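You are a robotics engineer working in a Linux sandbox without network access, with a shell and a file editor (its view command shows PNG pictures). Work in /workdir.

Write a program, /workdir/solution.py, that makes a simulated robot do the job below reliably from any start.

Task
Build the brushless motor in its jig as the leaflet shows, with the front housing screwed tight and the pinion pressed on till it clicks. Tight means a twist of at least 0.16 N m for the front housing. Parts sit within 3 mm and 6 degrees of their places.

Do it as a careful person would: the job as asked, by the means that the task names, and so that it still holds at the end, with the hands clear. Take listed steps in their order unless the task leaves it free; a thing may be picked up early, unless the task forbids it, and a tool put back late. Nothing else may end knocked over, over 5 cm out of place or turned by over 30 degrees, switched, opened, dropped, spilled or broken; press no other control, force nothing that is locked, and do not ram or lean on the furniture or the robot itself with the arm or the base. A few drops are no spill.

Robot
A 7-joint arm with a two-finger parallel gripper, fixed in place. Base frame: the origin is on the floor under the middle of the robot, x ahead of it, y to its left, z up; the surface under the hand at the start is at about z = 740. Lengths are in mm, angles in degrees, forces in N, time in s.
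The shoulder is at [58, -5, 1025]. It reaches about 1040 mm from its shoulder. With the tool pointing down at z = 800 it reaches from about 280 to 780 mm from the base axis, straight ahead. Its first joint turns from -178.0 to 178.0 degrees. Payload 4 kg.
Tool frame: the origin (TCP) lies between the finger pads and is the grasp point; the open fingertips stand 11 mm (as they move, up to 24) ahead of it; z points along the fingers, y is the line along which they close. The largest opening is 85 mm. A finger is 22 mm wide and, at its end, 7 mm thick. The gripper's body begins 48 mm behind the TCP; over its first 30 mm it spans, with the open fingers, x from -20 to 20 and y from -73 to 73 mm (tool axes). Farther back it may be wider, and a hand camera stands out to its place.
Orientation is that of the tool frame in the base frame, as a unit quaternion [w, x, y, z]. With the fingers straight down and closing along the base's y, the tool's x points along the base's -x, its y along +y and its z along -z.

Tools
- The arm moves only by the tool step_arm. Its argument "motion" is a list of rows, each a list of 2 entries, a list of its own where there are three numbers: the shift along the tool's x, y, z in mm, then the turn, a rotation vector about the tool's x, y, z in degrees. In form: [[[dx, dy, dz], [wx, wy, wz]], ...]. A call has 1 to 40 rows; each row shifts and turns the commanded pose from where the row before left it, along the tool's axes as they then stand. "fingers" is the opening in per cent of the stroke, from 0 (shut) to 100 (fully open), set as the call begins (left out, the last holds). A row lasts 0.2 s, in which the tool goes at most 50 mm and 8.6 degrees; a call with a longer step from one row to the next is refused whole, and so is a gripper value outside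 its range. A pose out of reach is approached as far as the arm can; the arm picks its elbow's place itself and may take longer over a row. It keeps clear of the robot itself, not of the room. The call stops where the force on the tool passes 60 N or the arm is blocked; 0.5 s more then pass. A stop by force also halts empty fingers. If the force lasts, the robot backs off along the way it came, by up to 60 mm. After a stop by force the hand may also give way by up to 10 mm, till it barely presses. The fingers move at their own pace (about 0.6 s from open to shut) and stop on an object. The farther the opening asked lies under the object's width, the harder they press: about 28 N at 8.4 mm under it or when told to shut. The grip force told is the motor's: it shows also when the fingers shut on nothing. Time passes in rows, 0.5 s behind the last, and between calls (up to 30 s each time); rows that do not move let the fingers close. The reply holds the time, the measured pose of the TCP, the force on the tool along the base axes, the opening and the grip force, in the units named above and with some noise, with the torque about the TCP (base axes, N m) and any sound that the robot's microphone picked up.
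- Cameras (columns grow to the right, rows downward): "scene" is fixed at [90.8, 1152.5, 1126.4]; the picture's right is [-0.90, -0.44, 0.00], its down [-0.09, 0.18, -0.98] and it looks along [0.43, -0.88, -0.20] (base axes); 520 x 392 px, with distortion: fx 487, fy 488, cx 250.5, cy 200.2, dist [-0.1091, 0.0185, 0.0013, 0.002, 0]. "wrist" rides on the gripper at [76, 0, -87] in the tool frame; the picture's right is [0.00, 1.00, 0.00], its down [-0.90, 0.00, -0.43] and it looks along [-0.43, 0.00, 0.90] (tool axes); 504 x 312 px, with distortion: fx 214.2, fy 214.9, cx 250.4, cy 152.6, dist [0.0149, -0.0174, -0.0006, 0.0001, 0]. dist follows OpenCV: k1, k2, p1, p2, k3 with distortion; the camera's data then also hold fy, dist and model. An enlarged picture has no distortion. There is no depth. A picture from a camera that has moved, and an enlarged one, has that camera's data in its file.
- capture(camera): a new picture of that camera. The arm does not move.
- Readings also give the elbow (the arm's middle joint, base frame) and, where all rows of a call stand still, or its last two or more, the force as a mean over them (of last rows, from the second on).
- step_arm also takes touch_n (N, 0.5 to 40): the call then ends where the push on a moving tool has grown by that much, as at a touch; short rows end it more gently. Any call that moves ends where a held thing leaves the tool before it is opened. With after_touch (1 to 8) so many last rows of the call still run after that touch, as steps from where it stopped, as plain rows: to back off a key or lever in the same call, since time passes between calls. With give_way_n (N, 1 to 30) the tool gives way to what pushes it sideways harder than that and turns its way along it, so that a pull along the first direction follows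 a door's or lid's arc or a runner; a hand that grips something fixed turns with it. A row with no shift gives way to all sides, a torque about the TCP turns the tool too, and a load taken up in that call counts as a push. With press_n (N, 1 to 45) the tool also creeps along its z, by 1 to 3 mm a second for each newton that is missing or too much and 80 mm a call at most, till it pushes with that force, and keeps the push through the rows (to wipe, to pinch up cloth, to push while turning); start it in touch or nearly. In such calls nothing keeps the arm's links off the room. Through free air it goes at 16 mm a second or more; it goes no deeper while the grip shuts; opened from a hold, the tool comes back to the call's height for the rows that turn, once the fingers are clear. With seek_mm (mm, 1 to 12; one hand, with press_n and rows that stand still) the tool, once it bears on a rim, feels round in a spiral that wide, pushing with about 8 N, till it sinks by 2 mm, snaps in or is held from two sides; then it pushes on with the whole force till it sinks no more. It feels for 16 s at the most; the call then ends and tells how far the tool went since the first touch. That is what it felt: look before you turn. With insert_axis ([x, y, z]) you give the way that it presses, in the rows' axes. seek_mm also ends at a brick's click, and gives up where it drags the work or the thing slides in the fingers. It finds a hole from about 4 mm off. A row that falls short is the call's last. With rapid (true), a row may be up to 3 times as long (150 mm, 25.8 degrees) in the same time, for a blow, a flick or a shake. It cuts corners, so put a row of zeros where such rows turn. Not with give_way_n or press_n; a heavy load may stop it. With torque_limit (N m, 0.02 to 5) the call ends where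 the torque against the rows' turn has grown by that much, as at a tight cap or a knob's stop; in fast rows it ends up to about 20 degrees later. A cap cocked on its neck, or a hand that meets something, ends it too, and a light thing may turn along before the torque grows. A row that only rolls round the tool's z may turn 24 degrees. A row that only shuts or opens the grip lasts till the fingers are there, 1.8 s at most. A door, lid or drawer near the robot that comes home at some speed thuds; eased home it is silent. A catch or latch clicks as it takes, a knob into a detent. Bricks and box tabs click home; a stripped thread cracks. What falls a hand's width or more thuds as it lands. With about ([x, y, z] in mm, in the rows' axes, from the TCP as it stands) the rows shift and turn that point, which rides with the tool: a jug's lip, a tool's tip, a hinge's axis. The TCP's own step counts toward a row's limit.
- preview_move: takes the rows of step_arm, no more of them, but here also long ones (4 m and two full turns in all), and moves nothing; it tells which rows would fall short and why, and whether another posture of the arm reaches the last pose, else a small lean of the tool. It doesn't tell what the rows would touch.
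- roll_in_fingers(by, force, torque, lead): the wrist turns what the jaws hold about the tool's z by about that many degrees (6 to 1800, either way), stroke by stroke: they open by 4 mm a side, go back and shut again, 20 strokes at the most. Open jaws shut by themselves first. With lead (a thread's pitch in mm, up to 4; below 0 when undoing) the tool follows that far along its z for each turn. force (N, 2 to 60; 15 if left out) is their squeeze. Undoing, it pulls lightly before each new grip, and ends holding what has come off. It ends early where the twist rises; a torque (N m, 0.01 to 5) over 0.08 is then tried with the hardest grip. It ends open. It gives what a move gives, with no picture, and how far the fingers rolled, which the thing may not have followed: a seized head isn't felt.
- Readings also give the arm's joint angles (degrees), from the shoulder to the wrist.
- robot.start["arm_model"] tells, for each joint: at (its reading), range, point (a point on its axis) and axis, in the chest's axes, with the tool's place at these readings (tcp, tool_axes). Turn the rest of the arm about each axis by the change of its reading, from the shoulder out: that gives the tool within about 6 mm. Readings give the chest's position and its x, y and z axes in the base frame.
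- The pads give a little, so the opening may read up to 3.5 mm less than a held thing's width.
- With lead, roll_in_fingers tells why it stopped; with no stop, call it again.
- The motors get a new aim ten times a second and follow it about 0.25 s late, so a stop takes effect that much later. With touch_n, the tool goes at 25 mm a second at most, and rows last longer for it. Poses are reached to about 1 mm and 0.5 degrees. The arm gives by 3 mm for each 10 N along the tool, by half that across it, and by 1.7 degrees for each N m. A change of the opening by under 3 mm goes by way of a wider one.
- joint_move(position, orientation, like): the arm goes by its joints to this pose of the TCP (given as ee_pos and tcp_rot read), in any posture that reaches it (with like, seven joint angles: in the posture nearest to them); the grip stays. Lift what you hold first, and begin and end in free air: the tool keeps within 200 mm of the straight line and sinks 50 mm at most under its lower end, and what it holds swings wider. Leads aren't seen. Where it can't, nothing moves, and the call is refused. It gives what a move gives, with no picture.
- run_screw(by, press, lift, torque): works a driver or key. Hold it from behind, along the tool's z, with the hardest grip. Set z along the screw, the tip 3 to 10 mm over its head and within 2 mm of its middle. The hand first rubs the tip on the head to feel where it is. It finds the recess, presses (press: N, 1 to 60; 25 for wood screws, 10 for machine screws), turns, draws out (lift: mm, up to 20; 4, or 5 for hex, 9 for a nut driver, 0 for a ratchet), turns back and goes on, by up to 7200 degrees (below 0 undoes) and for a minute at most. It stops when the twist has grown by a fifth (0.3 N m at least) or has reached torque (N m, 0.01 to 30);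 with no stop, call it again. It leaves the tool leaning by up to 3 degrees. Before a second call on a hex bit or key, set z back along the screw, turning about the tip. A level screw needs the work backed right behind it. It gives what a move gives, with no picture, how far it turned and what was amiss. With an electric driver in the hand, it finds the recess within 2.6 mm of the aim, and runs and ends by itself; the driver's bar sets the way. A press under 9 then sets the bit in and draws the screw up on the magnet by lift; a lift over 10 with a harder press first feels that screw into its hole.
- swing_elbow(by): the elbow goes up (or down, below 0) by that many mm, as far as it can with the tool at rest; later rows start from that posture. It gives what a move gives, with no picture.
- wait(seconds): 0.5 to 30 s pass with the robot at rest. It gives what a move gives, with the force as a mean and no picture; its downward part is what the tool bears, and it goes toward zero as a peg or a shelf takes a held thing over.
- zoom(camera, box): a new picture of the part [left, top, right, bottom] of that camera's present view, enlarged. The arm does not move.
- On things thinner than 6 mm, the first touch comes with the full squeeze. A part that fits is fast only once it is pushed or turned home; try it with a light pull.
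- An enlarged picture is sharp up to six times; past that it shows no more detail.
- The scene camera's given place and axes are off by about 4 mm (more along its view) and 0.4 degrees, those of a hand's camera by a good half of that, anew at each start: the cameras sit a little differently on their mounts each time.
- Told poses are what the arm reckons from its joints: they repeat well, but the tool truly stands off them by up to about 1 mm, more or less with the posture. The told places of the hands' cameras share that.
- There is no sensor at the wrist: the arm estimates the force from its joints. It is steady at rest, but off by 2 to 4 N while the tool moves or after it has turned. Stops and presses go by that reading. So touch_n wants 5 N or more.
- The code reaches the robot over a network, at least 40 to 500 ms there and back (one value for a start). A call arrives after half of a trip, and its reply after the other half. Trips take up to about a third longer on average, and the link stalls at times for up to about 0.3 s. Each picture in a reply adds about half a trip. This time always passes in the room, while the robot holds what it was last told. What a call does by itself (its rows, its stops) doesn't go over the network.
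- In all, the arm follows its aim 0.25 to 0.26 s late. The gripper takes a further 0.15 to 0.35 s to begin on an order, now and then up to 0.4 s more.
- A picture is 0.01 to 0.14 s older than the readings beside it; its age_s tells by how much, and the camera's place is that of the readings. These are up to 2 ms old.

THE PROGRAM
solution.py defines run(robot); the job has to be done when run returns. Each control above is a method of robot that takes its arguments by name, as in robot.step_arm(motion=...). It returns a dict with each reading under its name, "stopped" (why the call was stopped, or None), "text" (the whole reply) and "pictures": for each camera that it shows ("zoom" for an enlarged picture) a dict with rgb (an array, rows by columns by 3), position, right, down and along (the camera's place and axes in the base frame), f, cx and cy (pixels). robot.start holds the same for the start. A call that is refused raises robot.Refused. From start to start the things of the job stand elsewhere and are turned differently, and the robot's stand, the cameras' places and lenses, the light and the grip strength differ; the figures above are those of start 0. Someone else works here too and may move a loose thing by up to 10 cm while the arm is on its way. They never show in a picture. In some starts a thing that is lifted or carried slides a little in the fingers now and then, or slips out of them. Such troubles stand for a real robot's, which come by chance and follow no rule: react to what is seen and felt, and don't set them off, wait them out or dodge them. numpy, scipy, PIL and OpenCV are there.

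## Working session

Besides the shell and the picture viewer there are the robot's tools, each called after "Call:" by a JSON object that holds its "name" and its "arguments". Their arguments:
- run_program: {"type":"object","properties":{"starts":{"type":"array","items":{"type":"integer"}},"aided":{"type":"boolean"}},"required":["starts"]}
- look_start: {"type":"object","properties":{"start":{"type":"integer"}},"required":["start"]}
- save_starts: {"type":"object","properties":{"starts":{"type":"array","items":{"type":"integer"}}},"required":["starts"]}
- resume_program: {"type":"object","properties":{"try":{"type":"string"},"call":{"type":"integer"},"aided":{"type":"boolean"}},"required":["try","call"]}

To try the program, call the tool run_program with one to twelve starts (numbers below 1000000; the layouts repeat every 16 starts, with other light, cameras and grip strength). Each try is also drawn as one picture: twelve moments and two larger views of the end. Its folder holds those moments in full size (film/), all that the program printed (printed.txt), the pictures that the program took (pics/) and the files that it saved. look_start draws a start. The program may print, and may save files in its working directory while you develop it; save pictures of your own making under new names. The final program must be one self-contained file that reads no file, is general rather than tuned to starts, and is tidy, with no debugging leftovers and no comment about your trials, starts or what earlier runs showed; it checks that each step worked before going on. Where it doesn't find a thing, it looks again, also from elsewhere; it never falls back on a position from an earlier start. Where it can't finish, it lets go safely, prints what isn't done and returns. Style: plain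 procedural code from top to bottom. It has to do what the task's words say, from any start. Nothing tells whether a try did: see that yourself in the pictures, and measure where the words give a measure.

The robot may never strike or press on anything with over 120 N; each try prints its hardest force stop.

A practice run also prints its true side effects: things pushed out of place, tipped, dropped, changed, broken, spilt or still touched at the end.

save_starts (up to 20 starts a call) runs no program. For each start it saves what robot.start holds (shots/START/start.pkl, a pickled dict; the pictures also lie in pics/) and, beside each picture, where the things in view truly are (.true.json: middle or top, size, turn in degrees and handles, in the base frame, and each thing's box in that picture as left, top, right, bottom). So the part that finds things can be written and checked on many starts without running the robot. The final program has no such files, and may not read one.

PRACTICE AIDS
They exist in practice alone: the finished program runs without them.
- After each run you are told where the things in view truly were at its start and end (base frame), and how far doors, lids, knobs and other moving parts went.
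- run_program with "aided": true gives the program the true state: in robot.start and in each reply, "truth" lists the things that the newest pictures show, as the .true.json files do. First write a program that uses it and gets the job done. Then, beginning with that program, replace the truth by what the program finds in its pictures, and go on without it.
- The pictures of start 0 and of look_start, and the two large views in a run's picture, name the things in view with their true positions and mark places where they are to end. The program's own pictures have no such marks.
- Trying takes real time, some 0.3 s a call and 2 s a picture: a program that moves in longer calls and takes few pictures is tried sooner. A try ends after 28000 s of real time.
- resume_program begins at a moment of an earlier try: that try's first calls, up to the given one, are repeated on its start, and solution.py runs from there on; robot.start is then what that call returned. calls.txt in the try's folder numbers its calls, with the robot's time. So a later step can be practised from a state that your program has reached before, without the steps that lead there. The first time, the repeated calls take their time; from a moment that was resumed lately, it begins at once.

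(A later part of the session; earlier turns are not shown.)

```bash
cd /workdir && cat src/f_plan.py
```

```text
# ---------------------------------------------------------------- keeping clear

HAND_BOXES = np.array([[[-20, -50, -78], [20, 50, -48]], [[-38, -45, -160], [38, 45, -78]],
                       [[55, -18, -125], [100, 18, -78]], [[-62, -20, -125], [-30, 20, -75]],
                       [[30, -46, -180], [85, 46, -150]], [[-48, -48, -350], [48, 48, -150]]], float)
BOX_CORNERS = np.array(list(itertools.product((0, 1), repeat=3)))


def obstacles(skip=None):
    """Points on all that stands on the table: the jig with its knob, the parts, the slabs and the holders."""
    knob = grid(([1, 0, 0], [-8, 0, 8]), ([0, 1, 0], [-64, -56, -48, -40, 40, 48, 56, 64]), (UP, [38]))
    tops = [(cells(*slab.size[:2], 5).reshape(-1, 3) + slab.size[2] * UP) @ slab.R.T + slab.p for slab in slabs()]
    things = [surface(part) for part in (*S.things.values(), *S.holders) if part.name != skip]
    return np.concatenate([knob @ S.jig_axes.T + S.things["jig"].p, *tops, *things])


def leaflet_gap(points):
    foot, axes = S.leaflet
    x, y, z = ((points - foot) @ axes).T
    return np.maximum(0.47 * z - 0.88 * x, np.maximum(abs(y) - 240, z - 275))


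def clearance(p, R, width, points, floor, held=None):
    """The least gap from the hand, and from a part held in it, to the points, the leaflet and the floor."""
    boxes = np.concatenate([finger_boxes(width), HAND_BOXES])
    corners = (boxes[:, :1] + BOX_CORNERS * (boxes[:, 1:] - boxes[:, :1])).reshape(-1, 3) @ R.T + p
    gap = min(leaflet_gap(corners).min(), corners[:, 2].min() - floor, corners[64:, 2].min() - TABLE - 9)
    local = (points[((points > corners.min(0) - 90) & (points < corners.max(0) + 90)).all(1)] - p) @ R
    near = local[(local[:, 2] < 45) & (abs(local[:, :2] - [20, 0]) < 100).all(1)]
    if len(near):
        outside = np.maximum(boxes[:, :1] - near, near - boxes[:, 1:])
        gap = min(gap, (np.linalg.norm(np.maximum(outside, 0), axis=2) + np.minimum(outside.max(2), 0)).min())
    if held is not None:
        part = from_tool(held, p, R)
        gap = min(gap, underside(part) - floor,
                  leaflet_gap(middle(part)[None])[0] - np.hypot(part.shape.radius, part.shape.height / 2))
        if len(local):
            q = (local - middle(held)) @ held.R
            gap = min(gap, np.maximum(np.hypot(q[:, 0], q[:, 1]) - held.shape.radius,
                                      abs(q[:, 2]) - held.shape.height / 2).min())
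    return gap


def to_tool(part, p, R):
    return body(part.name, (part.p - p) @ R, R.T @ part.R)


def from_tool(held, p, R):
    return body(held.name, p + R @ held.p, R @ held.R)


def strain(p, R):
    """A cost that grows as the arm nears its limits; infinite beyond them."""
    if not reachable(p, R):
        return np.inf
    q = posture(p, R)
    return sum(max(0, over) for over in ((abs(q[6]) - 135) / 4, (32 - q[3]) / 3, (q[5] - 100) / 2, (30 - q[5]) / 2,
                                         (abs(q[4]) - 60) / 5))


def travel(p, R):
    """Takes the hand to a pose in free air, over whatever stands between."""
    points, start = obstacles(S.held and S.held.name), (S.aim_p, S.aim_R)

    def gap(pose):
        return clearance(*pose, S.width, points, TABLE + 12, S.held)

    wanted, routes = min(14, gap(start) - 1, gap((p, R)) - 1), []
    for height in [None, *np.arange(max(start[0][2], p[2]), TABLE + 330, 15)]:
        over = [] if height is None else [(within_reach(at_height(q, height), Q), Q) for q, Q in (start, (p, R))]
        corners = [start, *over, (p, R)]
        legs = [between(a, b, 15, 6, 12) for a, b in zip(corners, corners[1:])]
        crossing = min(gap(pose) for pose in legs[len(legs) // 2])
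        margin = min([crossing - 14] + [gap(pose) - wanted for leg in legs[::2] for pose in leg[:-1]])
        routes.append((margin, corners))
        if margin >= 0:
            break
    corners = max(routes, key=lambda route: route[0])[1]
    for a, b in zip(corners, corners[1:]):
        if flat_distance(a[0], b[0]) < 25 and np.allclose(a[1], b[1], atol=0.05):
            arrived = np.linalg.norm(a[0] - b[0]) < 0.5 and b is not corners[-1] or move(*b)
        else:
            arrived = all(jump(within_reach(*pose), pose[1]) for pose in between(a, b, 140, 20, 360))
        check_hold()
        if not arrived:
            raise Again("the hand was stopped on its way")


def check_hold():
    """Notices when the held part has left the fingers; they open at once, lest they have shut on the build."""
    if S.held is None or S.width > S.held_width - 3:
        return
    if S.width > 3 and flat_distance(S.p, S.things["jig"].p) > 40:
        S.held_width = S.width
        return
    part, S.held = from_tool(S.held, S.p, S.R), None
    set_fingers(S.held_width + 8)
    S.things[part.name] = resting_poses(part.name, at_height(middle(part), TABLE))[0]
    raise Again(f"the {part.name} slipped out of the fingers")


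# ---------------------------------------------------------------- planning a grasp

def step(width, low, catches, release, seat, landmark, lean=15):
    """How a part goes in. It is gripped over width, with the fingertips at the height low above its underside.

    The other heights are those of its underside above the foot of the jig: where it may catch on the way down,
    where it is let go and where it belongs. The landmark shows where to aim. The hand may lean by lean
    to the side where its camera still sees the part.
    """
    return SimpleNamespace(**locals())


STEPS = {
    "sensor disc": step(16, 9, [50], 42.5, 34, "jig"),
    "stator": step(35, 24, [50], 37, 38, "jig"),
    "rotor": step(5, 50, [76, 50], 43, 44, "stator", lean=62),
    "cooling fan": step(30, 0.5, [117.5], 84.5, 84, "stator"),
    "front housing": step(45, 32, [65, 50], 48, 44, "jig"),
    "heat sink": step(58, 14, [100], 39.5, 37, "front housing"),
    "pinion": step(20, 2.5, [117.5], 103, 104, "front housing"),
}
IN_PLACE, PITCH = 2.2, 1.5
REVERSIBLE = ("stator", "heat sink")
LEANS = [0] + [side * a for a in (5, 10, 15, 22, 30, 38, 46, 54, 62, 75, 90, 105, 118, 126, 134, 142, 150, 160, 172)
               for side in (1, -1)]


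def level_across(part):
    """A level direction square to a part's axis."""
    axis = part.R[:, 2]
    level = unit(np.cross(UP, axis if angle(axis, UP) % 177 > 3 else part.p - S.shoulder))
    return unit(level - axis * (level @ axis))


def widest_height(shape):
    return shape.rings[shape.rings[:, 1] == shape.radius, 2:].mean()


def side_grips(part):
    """Grips that close on the sides of a part; lean is the angle between the fingers and its axis."""
    axis, job, floor = part.R[:, 2], STEPS[part.name], underside(part)
    for y in (turn(axis, yaw) @ level_across(part) for yaw in range(0, 360, 15)):
        for lean in LEANS if abs(y[2]) < (0.05 if is_lying(part) else 0.4) else ():
            z = turn(y, lean) @ -axis
            if z[2] > -0.5:
                continue
            R, cos, sin = np.array([np.cross(y, z), y, z]).T, abs(z @ axis), abs(np.sin(np.radians(lean)))
            width, height = job.width, job.low + 9 * cos + 11 * sin
            if abs(lean) > 90:
                width, height = 2 * part.shape.radius, min(widest_height(part.shape), 16)
            pad = part.p + height * axis
            back = max(0, floor + 1.2 - (pad[2] + 9 * z[2] - 11 * abs(R[2, 0]) - (width / 2 + 7) * abs(y[2]))) / -z[2]
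            if back < 6 + 18 * sin * cos:
                yield SimpleNamespace(p=pad + z * (9 - back - tip_reach(width)), R=R, width=width, cost=0)


def pinches(part):
    """Grips from straight above on the sides or ends of a lying part; as they close they turn it square."""
    axis, shape = part.R[:, 2], part.shape
    for yaw, shallow in itertools.product(range(0, 360, 15), (0, 1)):
        y, askew, ends = turn(UP, yaw) @ level_across(part), min(yaw % 90, -yaw % 90), 45 < yaw % 180 < 135
        plain = askew == 0 and not ends
        if is_lying(part) and (plain or abs(axis[2]) < 0.3 and askew < 45 and not (ends and part.name == "rotor")):
            width = shape.height if ends else 2 * shape.radius
            centre = part.p + axis * (shape.height / 2 if ends else widest_height(shape))
            tips = centre[2] + (shape.radius - (20, 9)[shallow] if ends else (-9, -2)[shallow])
            yield SimpleNamespace(p=at_height(centre, max(tips, underside(part) + 1.2) + tip_reach(width)), width=width,
                                  R=np.array([np.cross(y, -UP), y, -UP]).T, cost=10 * (ends + shallow) + askew / 2)


def grips(part):
    """All grips on a part; where the fingers point nearly down, also a little to either side of its middle."""
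    return [SimpleNamespace(p=grip.p + aside * at_height(grip.R[:, 0], 0), R=grip.R, width=grip.width,
                            cost=grip.cost + 4 * abs(aside))
            for grip in (*side_grips(part), *pinches(part)) for aside in ((0, -6, 6) if grip.R[2, 2] < -0.95 else (0,))]


def gripped(part, p, R):
    """How a part lies in the tool's frame once the fingers have closed on it."""
    held = to_tool(part, p, R)
    axis = held.R[:, 2]
    return moved(held, middle(held) * [0, -1, 0], turn_onto(axis, axis * ([0, 1, 0] if abs(axis[1]) > 0.7 else [1, 0, 1])))


def placings(held, base, tilt=0):
    """Tool poses, one for each yaw, that bring the underside of a held part to base, with its axis up but for tilt."""
    axis = held.R[:, 2]
    R = turn_onto(DOWN @ axis, UP) @ DOWN
    if tilt:
        R = turn(np.cross(R[:, 2], -UP), tilt) @ R
    for yaw in range(0, 360, 15):
        Q = turn(UP, bearing(base - S.shoulder) + yaw) @ R
        yield base - Q @ held.p, Q


def best_placing(held, width, base, rise, points, floor, tilt=0):
    """The cheapest of the placings that can be reached from rise above, as (cost, p, R).

    A part that is laid down had best lie across the arm, where the hand can lean toward its end.
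    """
    options = [(np.inf, None, None)]
    for p, R in placings(held, base, tilt):
        cost = max(strain(p, R), strain(p + rise * UP, R))
        gap = clearance(p, R, min(85, width + 8), points, floor) if cost < np.inf else 0
        if gap > 0.3:
            roll = abs(posture(p, R)[6] - S.reply["joint angles"][6])
            pointing = abs((R @ held.R[:, 2]) @ heading(bearing(base - S.shoulder)))
            options.append((cost + max(0, 12 - gap) + roll / 60 + 12 * pointing, p, R))
    return min(options, key=lambda option: option[0])


def built():
    return [S.things[name] for name in ["jig", *S.done]]


def top_of_build():
    return max(part.p[2] + part.shape.height for part in built())


def lean_of(held):
    return np.copysign(angle(held.R[:, 2], -UP), held.R[0, 2])


def goes_straight_in(held, allowance):
    return -STEPS[held.name].lean - allowance < lean_of(held) < 15 + allowance


def placing_in_jig(held, width):
    job, jig = STEPS[held.name], S.things["jig"]
    base = jig.p + max(job.release, job.seat) * UP
    return best_placing(held, width, base, top_of_build() + 14 - base[2], obstacles(held.name), TABLE)


def tilt_when_set_down(held, width):
    """How far from upright a held part must stay for the hand to keep off the table, and its underside's height.

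    A tall part that would topple from there is laid flat.
    """
    tall, laid = held.shape.height > held.shape.radius, held.name == "rotor" and abs(lean_of(held)) > 30
    for tilt in [*range(0, 0 if laid else 25 if tall else 90, 4), *range(90, 181, 6)]:
        p, R = next(placings(held, np.zeros(3), tilt))
        lift = -underside(from_tool(held, p, R))
        away = at_height(S.shoulder, TABLE + lift)
        if R[2, 2] < -0.5 and clearance(p + away, R, min(85, width + 8), np.zeros((0, 3)), TABLE - 2) > 2:
            return tilt, lift
    return 180, held.shape.height


def cost_of_hold(held, width):
    """Least for a hold that takes the part straight into the jig, else by how upright it lets it be put down."""
    cost = placing_in_jig(held, width)[0] if goes_straight_in(held, 1) else np.inf
    if cost < np.inf:
        return min(cost, 60) / 3 + abs(lean_of(held)) / 2
    return 40 + 2 * tilt_when_set_down(held, width)[0] + abs(lean_of(held)) / 6


def plan_grasp(part):
    """The best grip on a part, by the arm's posture, the hold it gives, the room round it and what failed before."""
    others, own = obstacles(part.name), surface(part)
    others = others[others[:, 2] > underside(part) + 4]
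    holds, options, best = {}, [], None
    for grip in grips(part):
        slant = angle(grip.R[:, 2], -UP)
        grip.cost += max(strain(grip.p, grip.R), strain(grip.p + 30 * UP, grip.R)) + slant / 6 + (slant / 15) ** 2
        if grip.cost < np.inf:
            held = gripped(part, grip.p, grip.R)
            kind = round(lean_of(held)), grip.width
            if kind not in holds:
                holds[kind] = cost_of_hold(held, grip.width)
            grip.cost += holds[kind] + abs(posture(grip.p, grip.R)[6] - S.reply["joint angles"][6]) / 60
            grip.cost += sum(120 * (np.linalg.norm(grip.p - old.p) < 20 and abs(grip.R.T @ old.R).diagonal().min() > 0.9)
                             for old in S.failed)
            options.append(grip)
    for grip in sorted(options, key=lambda grip: grip.cost):
        if best and grip.cost > best.cost:
            break
        way = [grip.p - back * grip.R[:, 2] for back in (0, 20, 45)]
        for spare, extra in ((16, 0), (8, 4), (26, 4)):
            opening = min(85, grip.width + spare)
            if min(clearance(p, grip.R, opening, own, -np.inf) for p in way) > 0.5:
                gap = min(clearance(p, grip.R, opening, others, -np.inf) for p in way)
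                cost = grip.cost + extra + 2 * max(0, 12 - gap) + 10 * max(0, 4 - gap)
                if gap > 0.5 and (best is None or cost < best.cost):
                    best = SimpleNamespace(p=grip.p, R=grip.R, width=grip.width, opening=opening, cost=cost)
    return best


def free_spots(name, near):
    """Places on the table in front of the jig where a part can be stood; first those that are near and look bare."""
    points, room = obstacles(name), SHAPES[name].radius + 22
    patch, spots, costs, tints = cells(room, room, 2).reshape(-1, 3), [], [], []
    for spot in (cells(120, 330, 30).reshape(-1, 3) - [80, 0, 0]) @ S.jig_axes.T + S.things["jig"].p:
        views = [view for view in S.survey if in_sight(view, spot + patch[::37]).all()]
        if views and 400 < flat_distance(spot, S.shoulder) < 660 and np.hypot(*(points - spot)[:, :2].T).min() > room + 15:
            pixels = project(views[-1], spot + patch)
            busy = (look_up(views[-1], np.arange(8)[:, None], pixels).max(0) > 0.65).mean()
            spots.append(spot)
            costs.append(flat_distance(spot, near) + 3e4 * busy)
            tints.append(unit(sample(views[-1].rgb, pixels[None]).mean((0, 1))))
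    return [spots[k] for k in np.argsort(costs) if angle(tints[k], np.median(tints, 0)) < 5]
```

```bash
cd /workdir && sed -n 1,300p src/g_job.py
```

```text
# ---------------------------------------------------------------- looking

def picture_of_box(box):
    reply = S.robot.zoom(camera="wrist", box=[int(round(edge)) for edge in box])
    return make_view(reply["pictures"]["zoom"], S.p, S.R, S.width)


def picture_of(points, margin):
    """An enlarged picture from the hand's camera that takes in the points with a margin (mm) round them."""
    lens = S.lens
    camera = SimpleNamespace(eye=S.p + S.R @ lens.eye, axes=S.R @ lens.axes, f=lens.f, centre=lens.centre)
    pixels, pad = project(camera, points), margin / pixel_size(camera, points.mean(0))
    low, high = pixels.min(0) - pad, pixels.max(0) + pad
    half = np.clip(((high - low) / lens.size).max(), 1 / 6, 1) * lens.size / 2
    centre = np.clip((low + high) / 2, half, lens.size - half)
    return picture_of_box([*(centre - half), *(centre + half)])


def look_down_on(point, height, shift=np.zeros(3), rolls=(-90, 90, -45, 45, 0)):
    """Holds the hand at least height above a point, and shifted from it as far as there is room."""
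    points, now = obstacles(), S.reply["joint angles"][6]
    out = heading(bearing(point - S.shoulder))
    options = []
    for rise, roll, share in itertools.product((0, 25, 50, 80, 120), rolls, (1, 0.6, 0)):
        R = tool_pose(point, roll)
        p = within_reach(point + (height + rise) * UP - 10 * R[:, 0] + 15 * out, R) - 15 * out
        p = within_reach(p + share * shift + 15 * out, R) - 15 * out
        short = max(0, 16 - clearance(p, R, S.width, points, TABLE + 12, S.held))
        options.append((strain(p, R) + 5 * short + rise / 6 + abs(roll - now) / 45 + 30 * (1 - share), p, R))
    travel(*min(options, key=lambda option: option[0])[1:])


def inward(point, distance):
    return -distance * heading(bearing(point - S.shoulder))


def look_twice(points, margin, way=None):
    """Two pictures of the points from places a hand's width apart, or from far to both ends of a way."""
    top = at_height(points.mean(0), points[:, 2].max())
    shifts, rolls, views = [0 * UP, inward(top, 85)], (-90, 90, -45, 45, 0), []
    if way is not None:
        shifts, rolls = [110 * way, -110 * way], [wrap(bearing(way) - bearing(top - S.shoulder) + a) for a in (-90, 90)]
    for shift in sorted(shifts, key=lambda shift: flat_distance(top + shift, S.p)):
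        look_down_on(top, max(60, TABLE + 130 - top[2]), shift, rolls)
        views.append(picture_of(points, margin))
    return views


def survey_from(azimuth, radius=570):
    p = at_height(S.shoulder + radius * heading(azimuth), TABLE + 300)
    if "jig" in S.things:
        travel(p, tool_pose(p, -90))
    elif not jump(p, tool_pose(p, -90)):
        raise Stuck("the hand can't get over the table")
    return picture_of_box(np.tile(S.lens.size, 2) * [1 / 6, 0, 5 / 6, 2 / 3])


def on_the_table(view, spot):
    ray = spot + np.linspace(0, 0.8, 30)[:, None] * (view.eye - spot)
    return (300 < flat_distance(spot, S.shoulder) < 920 and not hidden_by_fingers(view, spot[None])[0]
            and (S.leaflet is None or leaflet_gap(ray).min() > -4))


def candidates(name, views):
    """Where a loose part may be, the likeliest first."""
    seen = [part for view in views for part in sightings(name, view, (), on_the_table) if part.score > 0.3]
    taken, found = [middle(part) for other, part in S.things.items() if other != name], []
    for part in sorted(seen, key=lambda part: -part.score):
        if all(flat_distance(middle(part), place) > 16 for place in taken):
            taken.append(middle(part))
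            found.append(part)
    return found


def whole_build():
    """The jig and the parts in it as one thing."""
    levels = {"jig": 0, **{name: STEPS[name].seat for name in S.done}}
    SHAPES["build"] = make_shape([(*ring[:2], *(ring[2:] + level), colour) for name, level in levels.items()
                                  for ring, colour in zip(SHAPES[name].rings, SHAPES[name].colours)])
    return "build"


def find_jig(first):
    """Sweeps to both sides from a bearing till the jig shows on its plate; gives its foot and that view."""
    corners = grid(([1, 0, 0], [-32, 32]), ([0, 1, 0], [-32, 32]), (UP, [PLATE[2]]))
    for azimuth in sorted(first + np.arange(-198, 200, 18), key=lambda a: abs(a - first) + abs(a) / 3):
        if abs(azimuth) < 105:
            view = survey_from(azimuth)
            for jig in sorted(sightings(whole_build(), view, (), on_the_table), key=lambda jig: -jig.score):
                if jig.score > 0.33 and np.nansum(colour_at([view], "plate", jig.p + corners)) > 1.5:
                    return at_height(jig.p, TABLE), view
    raise Stuck("the jig is nowhere to be seen")


def survey():
    """Finds the jig, the leaflet behind it and the parts round it."""
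    foot, view = find_jig(bearing(S.p - S.shoulder))
    jig, out = body("jig", foot), bearing(foot - S.shoulder)
    offsets = np.arange(-48, 49, 16) * (1 if bearing(S.p - S.shoulder) < out else -1)
    S.survey = [view] + [survey_from(out + offset + 4) for offset in offsets]
    S.jig_axes = plate_axes(jig, S.survey)
    S.leaflet = leaflet_foot(jig, S.jig_axes, S.survey)
    S.things["jig"] = jig
    found = [part for name in STEPS for part in candidates(name, S.survey)[:3]]
    for part in sorted(found, key=lambda part: -part.score):
        if part.name not in S.things and all(flat_distance(middle(part), middle(p)) > 16 for p in S.things.values()):
            S.things[part.name] = part


def shift_build(shift):
    for part in built():
        part.p = part.p + shift * [1, 1, 0]


def check_jig():
    """Makes sure of where the jig stands, and finds it anew if it has been moved."""
    steps = np.arange(-15, 16, 1.5)
    shifts = grid(([1, 0, 0], steps), ([0, 1, 0], steps))
    for _ in range(3):
        build = body(whole_build(), S.things["jig"].p)
        look_down_on(build.p, build.shape.height + 110, inward(build.p, 45))
        view = picture_of(surface(build), 20)
        others = [from_tool(S.held, S.p, S.R)] if S.held else []
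        seen = recognise([moved(build, dz * UP) for dz in (0, -4, 4)], [view], others, shifts, (3, 3, 1, 0.01, 0.01))
        if seen.score > GOOD_FIT:
            return shift_build(seen.p - build.p)
        foot, view = find_jig(bearing(build.p - S.shoulder) + 4)
        shift_build(foot - build.p)
        S.jig_axes = plate_axes(S.things["jig"], [view])
    raise Stuck("the jig can't be made out")


def measure_jig():
    """Looks at the empty jig from three sides, which also tells how the camera truly sits on the hand."""
    steps = np.arange(-14, 15.0)
    shifts = grid(([1, 0, 0], steps), ([0, 1, 0], steps))
    for _ in range(3):
        jig, views = S.things["jig"], []
        for roll in (-120, 0, 120):
            look_down_on(jig.p, 135, rolls=[roll])
            views.append(picture_of(surface(jig), 14))
        poses = [moved(jig, dz * UP) for dz in (-6, -3, 0, 3, 6)]
        sights = [recognise(poses, [view], (), shifts, (3, 3, 3, 0.01, 0.01)) for view in views]
        if min(sight.score for sight in sights) > GOOD_FIT + 0.07:
            S.things["jig"] = calibrate(sights, views)
            for view in S.survey:
                mount(view, S.mount)
            S.boards = [find_board(S.things["jig"].p + side * 230 * S.jig_axes[:, 1], S.jig_axes, S.survey) for side in (-1, 1)]
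            S.holders = find_holders(S.boards, S.survey)
            return
        check_jig()
    raise Stuck("the jig can't be made out")


def inspect(name, place, levels=(0,)):
    """Looks closely for a part near a place, resting at one of the levels above the table; None if it isn't there."""
    shape, steps = SHAPES[name], np.arange(-15, 16, 1.5)
    reach = max(shape.radius, shape.height / 2)
    frame = grid(([1, 0, 0], [-reach, reach]), ([0, 1, 0], [-reach, reach]), (UP, [levels[0], levels[-1] + shape.height]))
    shifts = grid(([1, 0, 0], steps), ([0, 1, 0], steps), (UP, [-8, -4, 0, 4, 9]))

    def best(views, place, levels, care):
        poses = [pose for level in levels for pose in resting_poses(name, at_height(place, TABLE + level + 8), care)]
        return recognise(poses, views, built(), shifts, tries=40, resting=True)

    for _ in range(2):
        views = look_twice(at_height(place, TABLE) + frame, 12)
        part = best(views, place, levels, 1)
        if GOOD_FIT - 0.18 < part.score < SURE_FIT:
            odd = best(views, middle(part), [max(0, underside(part) - TABLE - 8)], 2)
            part = max(part, odd, key=lambda part: part.score)
        off_centre, place = flat_distance(middle(part), place) > 10, middle(part)
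        if part.score > SURE_FIT or part.score < GOOD_FIT - 0.1 or not off_centre:
            break
    if part.score > GOOD_FIT - 0.05 and is_lying(part):
        views = look_twice(surface(part), 8, heading(bearing(part.R[:, 2])))
        near = grid(*[(axis, [-1.5, 0, 1.5]) for axis in np.eye(3)])
        part = max((recognise([pose], views, built(), near) for pose in (part, end_for_end(part))), key=lambda p: p.score)
    if part.score < GOOD_FIT:
        return None
    if name in REVERSIBLE and part.R[2, 2] < 0:
        part = end_for_end(part)
    for axis in (UP, -UP, heading(bearing(part.R[:, 2]))):
        if angle(part.R[:, 2], axis) < 2.5:
            part = fit(moved(part, 0, turn_onto(part.R[:, 2], axis)), views, built(), (2, 2, 2, 0.01, 0.01), (1, 0.7))
    part.p = part.p + max(0, TABLE - 0.5 - underside(part)) * UP
    return part


def inspect_on_jig(name, place):
    """Looks for a part in its seat, and then in any pose on the jig; None if it isn't there."""
    seated = look_at_build(name, STEPS[name].seat)
    if seated and seated.score > SURE_FIT:
        return seated
    askew = inspect(name, place, np.arange(15, top_of_build() - TABLE + 10, 18))
    return max(filter(None, (seated, askew)), key=lambda part: part.score, default=None)


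def places_to_look(name):
    """Where a part was last, then what looks like it round there and all over the table, and at last the jig."""
    jig, last = S.things["jig"], S.things.get(name)
    if last:
        yield middle(last)
    out, home = bearing((last or jig).p - S.shoulder), bearing(jig.p - S.shoulder)
    rounds = [[(out + 4, 570)], [(out - 10, 570), (out + 18, 570)],
              [(home + a, 600) for a in range(-56, 65, 15)], [(home + a, 400) for a in range(66, -67, -22)]]
    for stations in rounds:
        views = (survey_from(np.clip(azimuth, -110, 110), radius) for azimuth, radius in stations)
        yield from (middle(part) for part in candidates(name, views)[:3] if part.score > 0.38 or len(stations) > 2)
    yield jig.p


def locate(name):
    """Finds a part and notes its pose."""
    for place in places_to_look(name):
        off = flat_distance(place, S.things["jig"].p)
        part = inspect_on_jig(name, place) if off < 45 else inspect(name, place, (0, 18) if off < 90 else (0,))
        if part:
            S.things[name] = part
            return part
    raise Stuck(f"the {name} is nowhere to be seen")


def find_again(part, view, others, spread):
    """Fits a part that should be about where it is expected; searches a little if it isn't."""
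    seen = fit(part, [view], others, spread)
    if seen.score < SURE_FIT:
        steps = np.arange(-7, 8.0)
        shifts = grid(([1, 0, 0], steps), ([0, 1, 0], steps))
        seen = max(seen, recognise([part], [view], others, shifts, spread), key=lambda p: p.score)
    return seen


# ---------------------------------------------------------------- handling

def open_and_leave(opening):
    """Lets go and draws the fingers back till they are clear of what they held."""
    part = from_tool(S.held, S.p, S.R)
    S.things[part.name], S.held = part, None
    set_fingers(opening)
    back = max(0, tip_reach(S.width) - ((surface(part) - S.p) @ S.R[:, 2]).min())
    move(S.aim_p - min(back + 12, 60) * S.aim_R[:, 2], step=8)


def pick(part, grip):
    """Grips a part and lifts it clear."""
    name, along = part.name, grip.R[:, 2]
    offset = grip.p - middle(part)
    S.failed.append(grip)
    back = np.clip(tip_reach(grip.width) - ((surface(part) - grip.p) @ along).min() + 14, 25, 60)
    if abs(S.width - grip.opening) > 2:
        set_fingers(grip.opening)
    travel(grip.p - back * along, grip.R)
    for stage in ("above", "around"):
        part = find_again(part, picture_of(surface(part), 8), built(), (3, 3, 0.1, 0.1, 0.1))
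        if part.score < GOOD_FIT:
            move(grip.p - back * along, step=8)
            raise Again(f"the {name} is no longer where it was")
        S.things[name], goal = part, middle(part) + offset
        if stage == "around":
            settle(at_height(goal, max(goal[2], S.p[2])))
            break
        settle(goal - back * along)
        if not move(goal, step=3, touch_n=7):
            short = (goal - S.p) @ along
            move(S.p - (1.2 if short < 2 else back) * along, step=4)
            if short >= 2:
                raise Again(f"the fingers met something beside the {name}")
    set_fingers(0)
    if not -4 < S.width - grip.width < 2:
        set_fingers(grip.opening)
        move(S.aim_p - back * along, step=8)
        raise Again(f"the fingers didn't close on the {name}")
    S.held, S.held_width = gripped(part, S.p, S.R), S.width
    start, in_jig = S.aim_p, flat_distance(part.p, S.things["jig"].p) < 12
    rise = top_of_build() + 8 - part.p[2] if in_jig else 0
    lifted = move(start + max(22, rise) * UP, step=2 if in_jig else 4, touch_n=8)
    check_hold()
    if not lifted and S.p[2] < start[2] + 12:
        move(start, step=2)
        open_and_leave(grip.opening)
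        raise Again(f"the {name} is held fast")
    S.failed.pop()


def see_hold(view):
    """Checks how the part lies in the fingers, and follows it if it has slid; False if it can't be made out."""
    part = from_tool(S.held, S.p, S.R)
    ray, side = unit(middle(part) - view.eye), S.R[:, 1]
    across = np.cross(side, ray)
    seen = fit(part, [view], (), (2, 1, 0.05, 0.4, 0.4), axes=np.array([across, side, ray]).T)
    swings = (0,) if angle(S.R[:, 2], -UP) < 20 else (0, -4, 4, -9, 9, -16, 16, -25, 25)
    pads = S.p + (tip_reach(S.width) - 9) * S.R[:, 2] - middle(part)
    poses = [moved(part, pads - turn(side, a) @ pads - drop * UP, turn(side, a)) for drop in range(1, 22, 4) for a in swings]
    shifts = grid((UP, np.arange(-2, 2.1, 0.8)), (side, [-0.7, 0, 0.7]))
    slid = recognise(poses, [view], (), shifts, (0.5, 0.5, 2, 1, 1))
    unmoved = abs((middle(seen) - middle(part)) @ across) < 0.8
    if slid.score > seen.score + (0.08 if unmoved else -0.03):
        seen, unmoved = slid, False
    if seen.score < GOOD_FIT - 0.1 * unmoved:
```

```bash
cd /workdir && sed -n 300,600p src/g_job.py; cat /tmp/ed.py ev.sh vlib.py /tmp/f1.py /tmp/v1.py
```

```text
    if seen.score < GOOD_FIT - 0.1 * unmoved:
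        return False
    S.held = to_tool(seen, S.p, S.R)
    return True


def set_down():
    """Stands the held part on a bare place on the table, as upright as the hand allows."""
    name = S.held.name
    tilt, lift = tilt_when_set_down(S.held, S.width)
    points, options = obstacles(name), [(np.inf, None, None)]
    for spot in free_spots(name, S.p):
        options.append(best_placing(S.held, S.width, spot + lift * UP, 50, points, TABLE - 2, tilt))
        if options[-1][0] < 25:
            break
    cost, p, R = min(options, key=lambda option: option[0])
    if cost == np.inf:
        raise Stuck(f"there is no room to put the {name} down")
    travel(p + 45 * UP, R)
    move(p + 20 * UP, step=8, touch_n=8)
    move(p - 4 * UP, step=1.5, touch_n=6)
    check_hold()
    move(S.p + 0.8 * UP)
    open_and_leave(min(85, S.width + 12))


def over_target(target, level):
    """The tool pose that holds the part upright with its underside at a level over the target."""
    R = turn_onto(S.aim_R @ S.held.R[:, 2], UP) @ S.aim_R
    return at_height(target, S.things["jig"].p[2] + level) - R @ S.held.p, R


def held_level():
    return (S.p + S.R @ S.held.p)[2] - S.things["jig"].p[2]


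def lower_to(level):
    """Lowers the held part till it is at a level or bears on something."""
    move(S.aim_p + (level - held_level()) * UP, step=2, touch_n=7)
    check_hold()
    return held_level() < level + 3


def feel_for_hole():
    down = S.R.T @ -UP
    note(S.robot.step_arm(motion=[STILL] * 2, press_n=9, seek_mm=4, insert_axis=down.tolist()))
    check_hold()


def aim_over_jig():
    """Holds the part over the build and sees both in one picture; gives where to put it, or None if the hold is bad."""
    name = S.held.name
    job, jig = STEPS[name], S.things["jig"]
    cost, p, R = placing_in_jig(S.held, S.width)
    if cost == np.inf or not goes_straight_in(S.held, 8):
        return None
    beside = 45 * heading(bearing(R @ (S.held.p - S.lens.eye))) * (angle(R[:, 2], -UP) < 25)
    travel(within_reach(p + beside + (top_of_build() + 14 - (p + R @ S.held.p)[2]) * UP, R), R)
    landmark = S.things[job.landmark]
    view = picture_of(np.concatenate([surface(from_tool(S.held, S.p, S.R)), surface(landmark)]), 5)
    if not see_hold(view):
        return None
    others = [part for part in built() if part is not landmark] + [from_tool(S.held, S.p, S.R)]
    seen = find_again(landmark, view, others, (2, 2, 0.05, 0.01, 0.01))
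    if seen.score < GOOD_FIT:
        raise Again("the jig isn't where it was")
    aim = jig.p
    if name == "cooling fan":
        aim = S.things["rotor"].p + S.things["rotor"].R[:, 2] * SHAPES["rotor"].height
    return aim + seen.p - landmark.p


def insert():
    """Lowers the held part into the jig and lets go; False, and it is still held, if it won't go in."""
    job, foot = STEPS[S.held.name], S.things["jig"].p[2]
    for _ in range(3):
        target = aim_over_jig()
        if target is None:
            break
        move(*over_target(target, max(held_level(), top_of_build() + 14 - foot)), step=8)
        settle(*over_target(target, top_of_build() + 6 - foot))
        if held_level() > job.catches[0] + 8 and lower_to(job.catches[0] + 3):
            settle(*over_target(target, job.catches[0] + 3))
        for catch in job.catches:
            if not lower_to(max(job.release, catch - 7)):
                feel_for_hole()
        for _ in range(3):
            if held_level() < job.release + 1 or lower_to(job.release):
                break
        if held_level() < job.catches[0] - 4:
            if S.reply["stopped"]:
                move(S.p + 0.8 * UP)
            open_and_leave(min(85, S.width + 12))
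            return True
        move(S.p + (top_of_build() + 14 - foot - held_level()) * UP, step=4)
        check_hold()
    return False


# ---------------------------------------------------------------- the steps in the jig

def look_at_build(name, level):
    """Measures the build anew, and the part that should be at a level in it; None if that isn't there."""
    part = body(name, S.things["jig"].p + level * UP)
    landmark = S.things["front housing" if "front housing" in S.done else "jig"]
    views = look_twice(np.concatenate([surface(part), surface(landmark)]), 6)
    others = [thing for thing in built() if thing is not landmark]
    seen = fit(landmark, views, others + [part], (2, 2, 0.05, 0.01, 0.01))
    if seen.score > GOOD_FIT:
        shift_build(seen.p - landmark.p)
        part.p = S.things["jig"].p + level * UP
    steps = np.arange(-2, 2.1, 1.0)
    shifts = grid(([1, 0, 0], steps), ([0, 1, 0], steps), (UP, np.arange(-2, 14.0)))
    part = max(fit(part, views, built(), (1, 1, 2, 2, 2)), recognise([part], views, built(), shifts, (1, 1, 2, 2, 2)),
               key=lambda part: part.score)
    if part.score < GOOD_FIT:
        return None
    S.things[name] = part
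    return part


def height_over_seat(part):
    """How far a part stands above its seat; infinite if it is askew or beside it."""
    jig = S.things["jig"]
    if part is None or flat_distance(middle(part), jig.p) > 2.5 or angle(part.R[:, 2], UP) > 5:
        return np.inf
    return part.p[2] - jig.p[2] - STEPS[part.name].seat


def upright_pose(p, width, name):
    """Fingers straight down at p, rolled so that the hand is clear and the wrist has room."""
    points, now = obstacles(name), S.reply["joint angles"][6]
    return max((tool_pose(p, roll) for roll in sorted(range(-120, 121, 30), key=lambda roll: abs(roll - now))),
               key=lambda R: min(10, round(clearance(p, R, width, points, TABLE))))


def push_home(part, force):
    """Presses on top of a part with the shut fingers."""
    p = part.p + part.R[:, 2] * part.shape.height + tip_reach(0) * UP
    set_fingers(0)
    travel(p + 16 * UP, upright_pose(p, 0, part.name))
    settle(p + 3 * UP)
    note(S.robot.step_arm(motion=[STILL] * 12, press_n=force))
    move(at_height(S.p, p[2] + 20), step=6)


def reach_round(housing, roll):
    """Brings the open fingers down round the housing where it stands on the build."""
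    job = STEPS[housing.name]
    p = at_height(housing.p, housing.p[2] + job.low + tip_reach(job.width))
    set_fingers(job.width + 14)
    travel(p + 45 * UP, tool_pose(p, roll))
    seen = find_again(housing, picture_of(surface(housing), 6), built(), (2, 2, 0.1, 0.1, 0.1))
    p = at_height(middle(seen), p[2])
    if seen.score < GOOD_FIT or not move(p + 5 * UP, step=4, touch_n=7):
        raise Again("the front housing isn't where it was")
    settle(p)


def screw(housing, degrees):
    """Turns the housing on its thread, till the twist rises; below 0 undoes it."""
    reach_round(housing, 0)
    for _ in range(4 if degrees > 0 else 1):
        if note(S.robot.roll_in_fingers(by=degrees, lead=np.sign(degrees) * PITCH, torque=0.22, force=20))["stopped"]:
            break
    set_fingers(STEPS[housing.name].width + 14)
    move(S.p + 45 * UP, step=8)


def twist_check(housing):
    """Twists the housing on with the hardest grip; True once it stands still while the fingers slide round it."""
    def look():
        return fit(housing, [picture_of(surface(housing), 5)], built(), (1, 1, 0.5, 0.1, 0.1))

    reach_round(housing, 45)
    after = look()
    for _ in range(5):
        set_fingers(0)
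        note(S.robot.step_arm(motion=[[[0, 0, 0], [0, 0, 2]]] * 10, torque_limit=0.6))
        set_fingers(STEPS[housing.name].width + 14)
        before, after = after, look()
        turned = (bearing(before.R[:, 0]) - bearing(after.R[:, 0]) + 20) % 60 - 20
        tight = turned < 3 and min(before.score, after.score) > GOOD_FIT
        if tight:
            break
    move(S.p + 45 * UP, step=8)
    return tight


def screw_tight(housing):
    """Screws the housing down till it is seen to be home and tight; False if its thread doesn't take."""
    for _ in range(3):
        screw(housing, 1200)
        housing = look_at_build(housing.name, STEPS[housing.name].seat)
        if housing is None:
            raise Again("the front housing isn't where it was")
        if height_over_seat(housing) < IN_PLACE and twist_check(housing):
            return True
    if height_over_seat(housing) < IN_PLACE:
        raise Stuck("the front housing doesn't get tight")
    screw(housing, -720)
    return False


def finish(part):
    """Does what a part needs once it is in the jig; True when it is home."""
    if part.name == "front housing":
        return height_over_seat(part) < 7.5 and screw_tight(part)
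    if part.name == "pinion" and "snap" not in S.sounds and height_over_seat(part) < 12:
        for force in (15, 25, 40):
            push_home(part, force)
            if "snap" in S.sounds:
                break
        part = look_at_build(part.name, STEPS[part.name].seat)
    return abs(height_over_seat(part)) < IN_PLACE


def recover():
    """After a mishap: takes the hand straight up and makes sure of the jig."""
    move(within_reach(at_height(S.p, max(S.p[2], TABLE + 200)), S.R), step=10)
    check_hold()
    check_jig()


def take(part):
    """Picks a part up; where there is no grip on it, makes room by picking up its neighbour or eases it into the jig."""
    grip = plan_grasp(part)
    if grip is not None:
        return pick(part, grip)
    if flat_distance(middle(part), S.things["jig"].p) < 8:
        return push_home(part, 8)
    loose = [thing for name, thing in S.things.items() if name not in ("jig", part.name, *S.done)]
    for neighbour in sorted(loose, key=lambda thing: flat_distance(middle(thing), middle(part)))[:1]:
        if flat_distance(middle(neighbour), middle(part)) < 90:
            neighbour = locate(neighbour.name)
            grip = plan_grasp(neighbour)
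            if grip is not None:
                return pick(neighbour, grip)
    raise Again(f"there is no way to grip the {part.name}")


def install(name):
    """Works on one part till it is seen to be home, from wherever it is found."""
    job, part, troubled = STEPS[name], None, False
    S.sounds, S.failed = "", []
    for _ in range(20):
        try:
            if troubled:
                recover()
            troubled = False
            if S.held is None:
                part = part or locate(name)
                if finish(part):
                    return
                take(S.things[name])
            if S.held is None or S.held.name == name and insert():
                part = look_at_build(name, job.release + 1 if name == "front housing" else job.seat)
            else:
                set_down()
                part = None
        except Again as trouble:
            print(f"{trouble}; looking again")
            part, troubled = None, True
    raise Stuck(f"the {name} doesn't go into its place")


def clear_hand():
    """Puts down whatever is still held and takes the hand up and away."""
    try:
        if S.held is not None:
            set_down()
    except (Again, Stuck) as trouble:
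        print(trouble)
    if S.held is not None:
        move(at_height(S.p, TABLE), step=3, touch_n=6)
        open_and_leave(min(85, S.width + 12))
    p = at_height(S.p, max(S.p[2], TABLE + 260))
    move(within_reach(p, S.R), step=15)


def run(robot):
    start = robot.start
    S.robot, S.sounds, S.held, S.leaflet, S.mount = robot, "", None, None, np.zeros(6)
    S.things, S.done, S.boards, S.holders = {}, [], [], []
    S.shoulder = np.array(start["chest position"], float) + [60, 0, 0]
    note(start)
    first = make_view(start["pictures"]["wrist"], S.p, S.R, S.width)
    S.lens = SimpleNamespace(eye=(first.eye - S.p) @ S.R, axes=S.R.T @ first.axes, f=first.f, centre=first.centre,
                             size=first.size)
    try:
        survey()
        measure_jig()
        for name in STEPS:
            install(name)
            S.done.append(name)
            print(f"the {name} is in place")
    except (Again, Stuck, robot.Refused) as trouble:
        print(f"{trouble}. Not done: {', '.join(name for name in STEPS if name not in S.done)}")
    clear_hand()
def sub(path, old, new, count=1):
    s=open(path).read(); assert old in s, (path, old[:60]); open(path,'w').write(s.replace(old,new,count))
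def between(path, a, b, new):
    s=open(path).read(); i=s.index(a); j=s.index(b,i) if b else len(s); open(path,'w').write(s[:i]+new+s[j:])
#!/bin/bash
# notable events in runs
for d in "$@"; do echo "== $d"; grep -h "DROP\|STUCK\|RAISED\| inspect \|plan_grasp\|-> None *$\|False\|feel_for_hole\|set_down\|push_home\|heard\|left the tool\|passed its limit\|fell short" $d/dev.txt | grep -v " pick  -> None\| screw <\|twist at the wrist\|heard: snap\|check_jig  ->\|insert RAISED\|aim_over_jig  -> None\|insert  -> False" | sed -e 's/plan_grasp <.*> -> /   plan /' -e 's/inspect [a-z ]* -> /insp /' -e 's/ s 0.00//' -e 's/ ([0-9.]*s) *$//' -e 's/{.position.: \[[^]]*\]}//' | grep -v "plan <grip w [0-9]* slant 0 roll [-0-9]* open [0-9]* cost [0-9]>" | cut -c1-${W:-170}; done
import pickle,glob,sys,time
sys.path.insert(0,'/workdir')
from mont import mont
for f in ['a_head','b_motion','c_shapes','d_vision']+[x for x in ['e_find','f_plan','g_job'] if glob.glob('/workdir/src/'+x+'.py')]:
    exec(compile(open('/workdir/src/'+f+'.py').read(),f+'.py','exec'))
S.mount=np.zeros(6); S.shoulder=np.array([60.,0,1025]); S.table=740.
NM={'motor jig':'jig','brass pinion':'pinion'}
def nm(n): return NM.get(n,n)
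def load(d):
    f=open(d+'/log.pkl','rb'); out=[]
    while True:
        try: x=pickle.load(f)
        except Exception: return out
        if isinstance(x,list): return x
        out.append(x)
def vw(e): return make_view(e['pic'],e['p'],e['R'],e['width'])
def tr(e,n):
    for t in e['truth'] or []:
        if nm(t['name'])==n: return t
def from_truth(t):
    n=nm(t['name']); c=np.array(t['centre'],float)
    if n=='jig': return body(n,[c[0],c[1],740])
    return body(n,c-UP*SHAPES[n].height/2)
def draw(view,parts,others=(),k=2,details=True):
    im=cv2.resize(np.ascontiguousarray(view.rgb[:,:,::-1]),None,fx=k,fy=k,interpolation=cv2.INTER_CUBIC)
    for p in parts:
        P,N,_=contour(p,view,[o for o in list(others)+list(parts) if o is not p],details)
        if not len(P): continue
        px,cl=nearest_edges(view,P,N,max(1.6,0.6/pixel_size(view,middle(p))))
        for u,n,c in zip(project(view,P),N,cl):
            t=np.array([n[1],-n[0]])*1.5
            a,b=((u+0.5)*k-0.5-t*k)*16,((u+0.5)*k-0.5+t*k)*16
            cv2.line(im,tuple(a.astype(int).tolist()),tuple(b.astype(int).tolist()),(0,255,0) if c>0.4 else (255,0,255),1,cv2.LINE_AA,4)
    return im
RUNS=sorted(glob.glob('/workdir/runs/01[23]_start1??'))
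def truths(d): return {nm(k):v for k,v in pickle.load(open(d+'/truth.pkl','rb')).items()}
def behind(T,p):
    j=T['jig']; return (np.array(p)-j['centre'])@heading(j['yaw']+90)
def restore(e):
    S.mount=e['mount']; S.things={k:body(k,*v) for k,v in e['things'].items()}; S.done=list(e['done']); S.p,S.R,S.width=e['p'],e['R'],e['width']
    S.held=e['held'] and body(*e['held'])
exec(open('/workdir/vlib.py').read())
def setup(d):
    L=load(d); k=next(i for i,e in enumerate(L) if 'jig' in e['things'])
    restore(L[k+4]); S.survey=[vw(e) for e in L[k-8:k]]; jig=S.things['jig']
    S.jig_axes=plate_axes(jig,S.survey); S.leaflet=leaflet_foot(jig,S.jig_axes,S.survey); S.boards=[find_board(jig.p + side * 230 * S.jig_axes[:, 1], S.jig_axes, S.survey) for side in (-1, 1)]; S.holders=find_holders(S.boards,S.survey)
    S.reply={'joint angles':[0]*7}; S.failed=[]
    return L
if __name__=='__main__':
  for d in sys.argv[1:]:
    L=setup(d); name='heat sink'
    points, room = obstacles(name), SHAPES[name].radius + 22
    patch = grid(([1, 0, 0], np.arange(-room, room, 2)), ([0, 1, 0], np.arange(-room, room, 2)))
    spots = grid(([1, 0, 0], np.arange(-200, 41, 30)), ([0, 1, 0], np.arange(-330, 331, 30))) @ S.jig_axes.T+S.things['jig'].p
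    out=[];n1=n2=0
    for spot in spots:
        views = [view for view in S.survey if in_sight(view, spot + patch[::37]).all()]
        ok=420 < flat_distance(spot, S.shoulder) < 640 and np.hypot(*(points - spot)[:, :2].T).min() > room + 15
        n1+=ok
        if views and ok:
            e=look_up(views[-1], np.arange(8)[:, None], project(views[-1], spot + patch)).max(0)
            out.append(((e>0.4).mean().round(4),(e>0.6).mean().round(4),np.median(e).round(2)))
    print(d,n1,len(out),[tuple(map(float,o)) for o in out[:8]])
exec(open('/workdir/vlib.py').read())
ims=[]
for a in sys.argv[1:]:
    d,idx=a.split(':'); L=load('runs/'+d)
    for i in idx.split(','):
        im=L[int(i)]['pic']['rgb'][:,:,::-1].copy(); im=cv2.resize(im,(504,312)); cv2.putText(im,d[4:]+' '+i,(5,15),0,0.5,(255,0,255),1); ims.append(im)
while len(ims)%3: ims.append(ims[0]*0)
cv2.imwrite('pics/a.png',np.vstack([np.hstack(ims[i:i+3]) for i in range(0,len(ims),3)]))
```

```bash
cd /workdir && cat /tmp/s1.py; OMP_NUM_THREADS=1 python /tmp/s1.py 'runs/019*'; ls runs | tail -25; du -sh runs; df -h /workdir | tail -1
```

```text
import re,glob,sys,numpy as np
rows=[]
for d in sorted(sum([glob.glob(a) for a in sys.argv[1:]],[])):
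    for l in open(d+'/dev.txt'):
        m=re.match(r'\s*([\d.]+) (inspect|look_at_build) ([a-z ]+) -> <.*tilt ([\d.]+) .*s ([\d.]+) err\[(.*?)\] t(\d+)',l)
        if m:
            e=np.linalg.norm(eval(m[6])); tl=float(m[4]); tt=float(m[7]); dt=abs(tl-tt)
            if m[3] in('stator','heat sink'): dt=min(dt,abs(180-tl-tt))
            rows.append((float(m[5]),d[5:],m[1],m[2],m[3],round(e,1),tl,tt,(e>3 and not(m[3]=='front housing' and m[2]=='look_at_build')) or dt>8))
print(len(rows))
good=[r for r in rows if not r[-1] and r[0]>0]
print('good',np.percentile([r[0] for r in good],[0,1,3,10,50]))
for r in sorted(good)[:22]: print(' ',r)
print('bad')
for r in sorted(r for r in rows if r[-1] and 'start205' not in r[1]): print(' ',r)
274
good [0.38   0.39   0.4696 0.55   0.7   ]
  (0.38, '019_start218', '554.8', 'inspect', 'rotor', np.float64(1.8), 90.0, 90.0, False)
  (0.38, '019_start218', '858.2', 'inspect', 'rotor', np.float64(1.8), 90.0, 90.0, False)
  (0.39, '019_start218', '657.2', 'inspect', 'rotor', np.float64(1.7), 90.0, 90.0, False)
  (0.39, '019_start218', '758.0', 'inspect', 'rotor', np.float64(1.6), 90.0, 90.0, False)
  (0.43, '019_start213', '318.1', 'inspect', 'rotor', np.float64(0.8), 0.0, 0.0, False)
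  (0.43, '019_start216', '979.1', 'inspect', 'cooling fan', np.float64(2.5), 93.3, 90.0, False)
  (0.43, '019_start218', '1873.8', 'inspect', 'pinion', np.float64(1.8), 90.0, 90.0, False)
  (0.45, '019_start221', '1355.0', 'inspect', 'pinion', np.float64(0.5), 90.0, 90.0, False)
  (0.47, '019_start218', '1928.2', 'inspect', 'pinion', np.float64(0.9), 90.0, 90.0, False)
  (0.49, '019_start220', '1052.2', 'inspect', 'rotor', np.float64(1.1), 90.0, 90.0, False)
  (0.5, '019_start216', '700.1', 'inspect', 'rotor', np.float64(1.9), 90.0, 90.0, False)
  (0.5, '019_start219', '1561.2', 'inspect', 'pinion', np.float64(1.6), 90.0, 90.0, False)
  (0.5, '019_start220', '1018.3', 'inspect', 'rotor', np.float64(1.1), 90.0, 90.0, False)
  (0.5, '019_start220', '745.1', 'inspect', 'rotor', np.float64(1.3), 90.0, 90.0, False)
  (0.51, '019_start215', '334.7', 'inspect', 'stator', np.float64(1.8), 0.0, 0.0, False)
  (0.51, '019_start218', '434.2', 'inspect', 'rotor', np.float64(1.3), 90.0, 90.0, False)
  (0.51, '019_start219', '1495.5', 'inspect', 'pinion', np.float64(0.9), 90.0, 90.0, False)
  (0.51, '019_start220', '1122.0', 'inspect', 'rotor', np.float64(1.1), 90.0, 90.0, False)
  (0.51, '019_start220', '1194.3', 'inspect', 'rotor', np.float64(1.3), 90.0, 90.0, False)
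  (0.51, '019_start220', '717.8', 'inspect', 'rotor', np.float64(1.1), 90.0, 90.0, False)
  (0.51, '019_start220', '803.6', 'inspect', 'rotor', np.float64(1.2), 90.0, 90.0, False)
  (0.51, '019_start220', '984.7', 'inspect', 'rotor', np.float64(1.1), 90.0, 90.0, False)
bad
  (0.39, '019_start216', '553.6', 'inspect', 'rotor', np.float64(79.4), 163.8, 75.0, True)
  (0.4, '019_start214', '652.8', 'inspect', 'cooling fan', np.float64(60.5), 169.1, 0.0, True)
  (0.4, '019_start216', '497.3', 'inspect', 'rotor', np.float64(78.3), 161.1, 75.0, True)
  (0.42, '019_start216', '445.5', 'inspect', 'rotor', np.float64(82.8), 167.4, 75.0, True)
  (0.44, '019_start217', '551.3', 'inspect', 'rotor', np.float64(33.9), 131.9, 48.0, True)
  (0.6, '019_start219', '1026.8', 'inspect', 'front housing', np.float64(1.2), 138.8, 41.0, True)
017_start7
017_start8
017_start9
018_start200
018_start201
018_start202
018_start203
018_start204
018_start205
018_start206
018_start207
018_start208
018_start209
018_start210
018_start211
019_start212
019_start213
019_start214
019_start215
019_start216
019_start217
019_start218
019_start219
019_start220
019_start221
4.6G	runs
/dev/vda        252G  7.6G   74G  10% /
```

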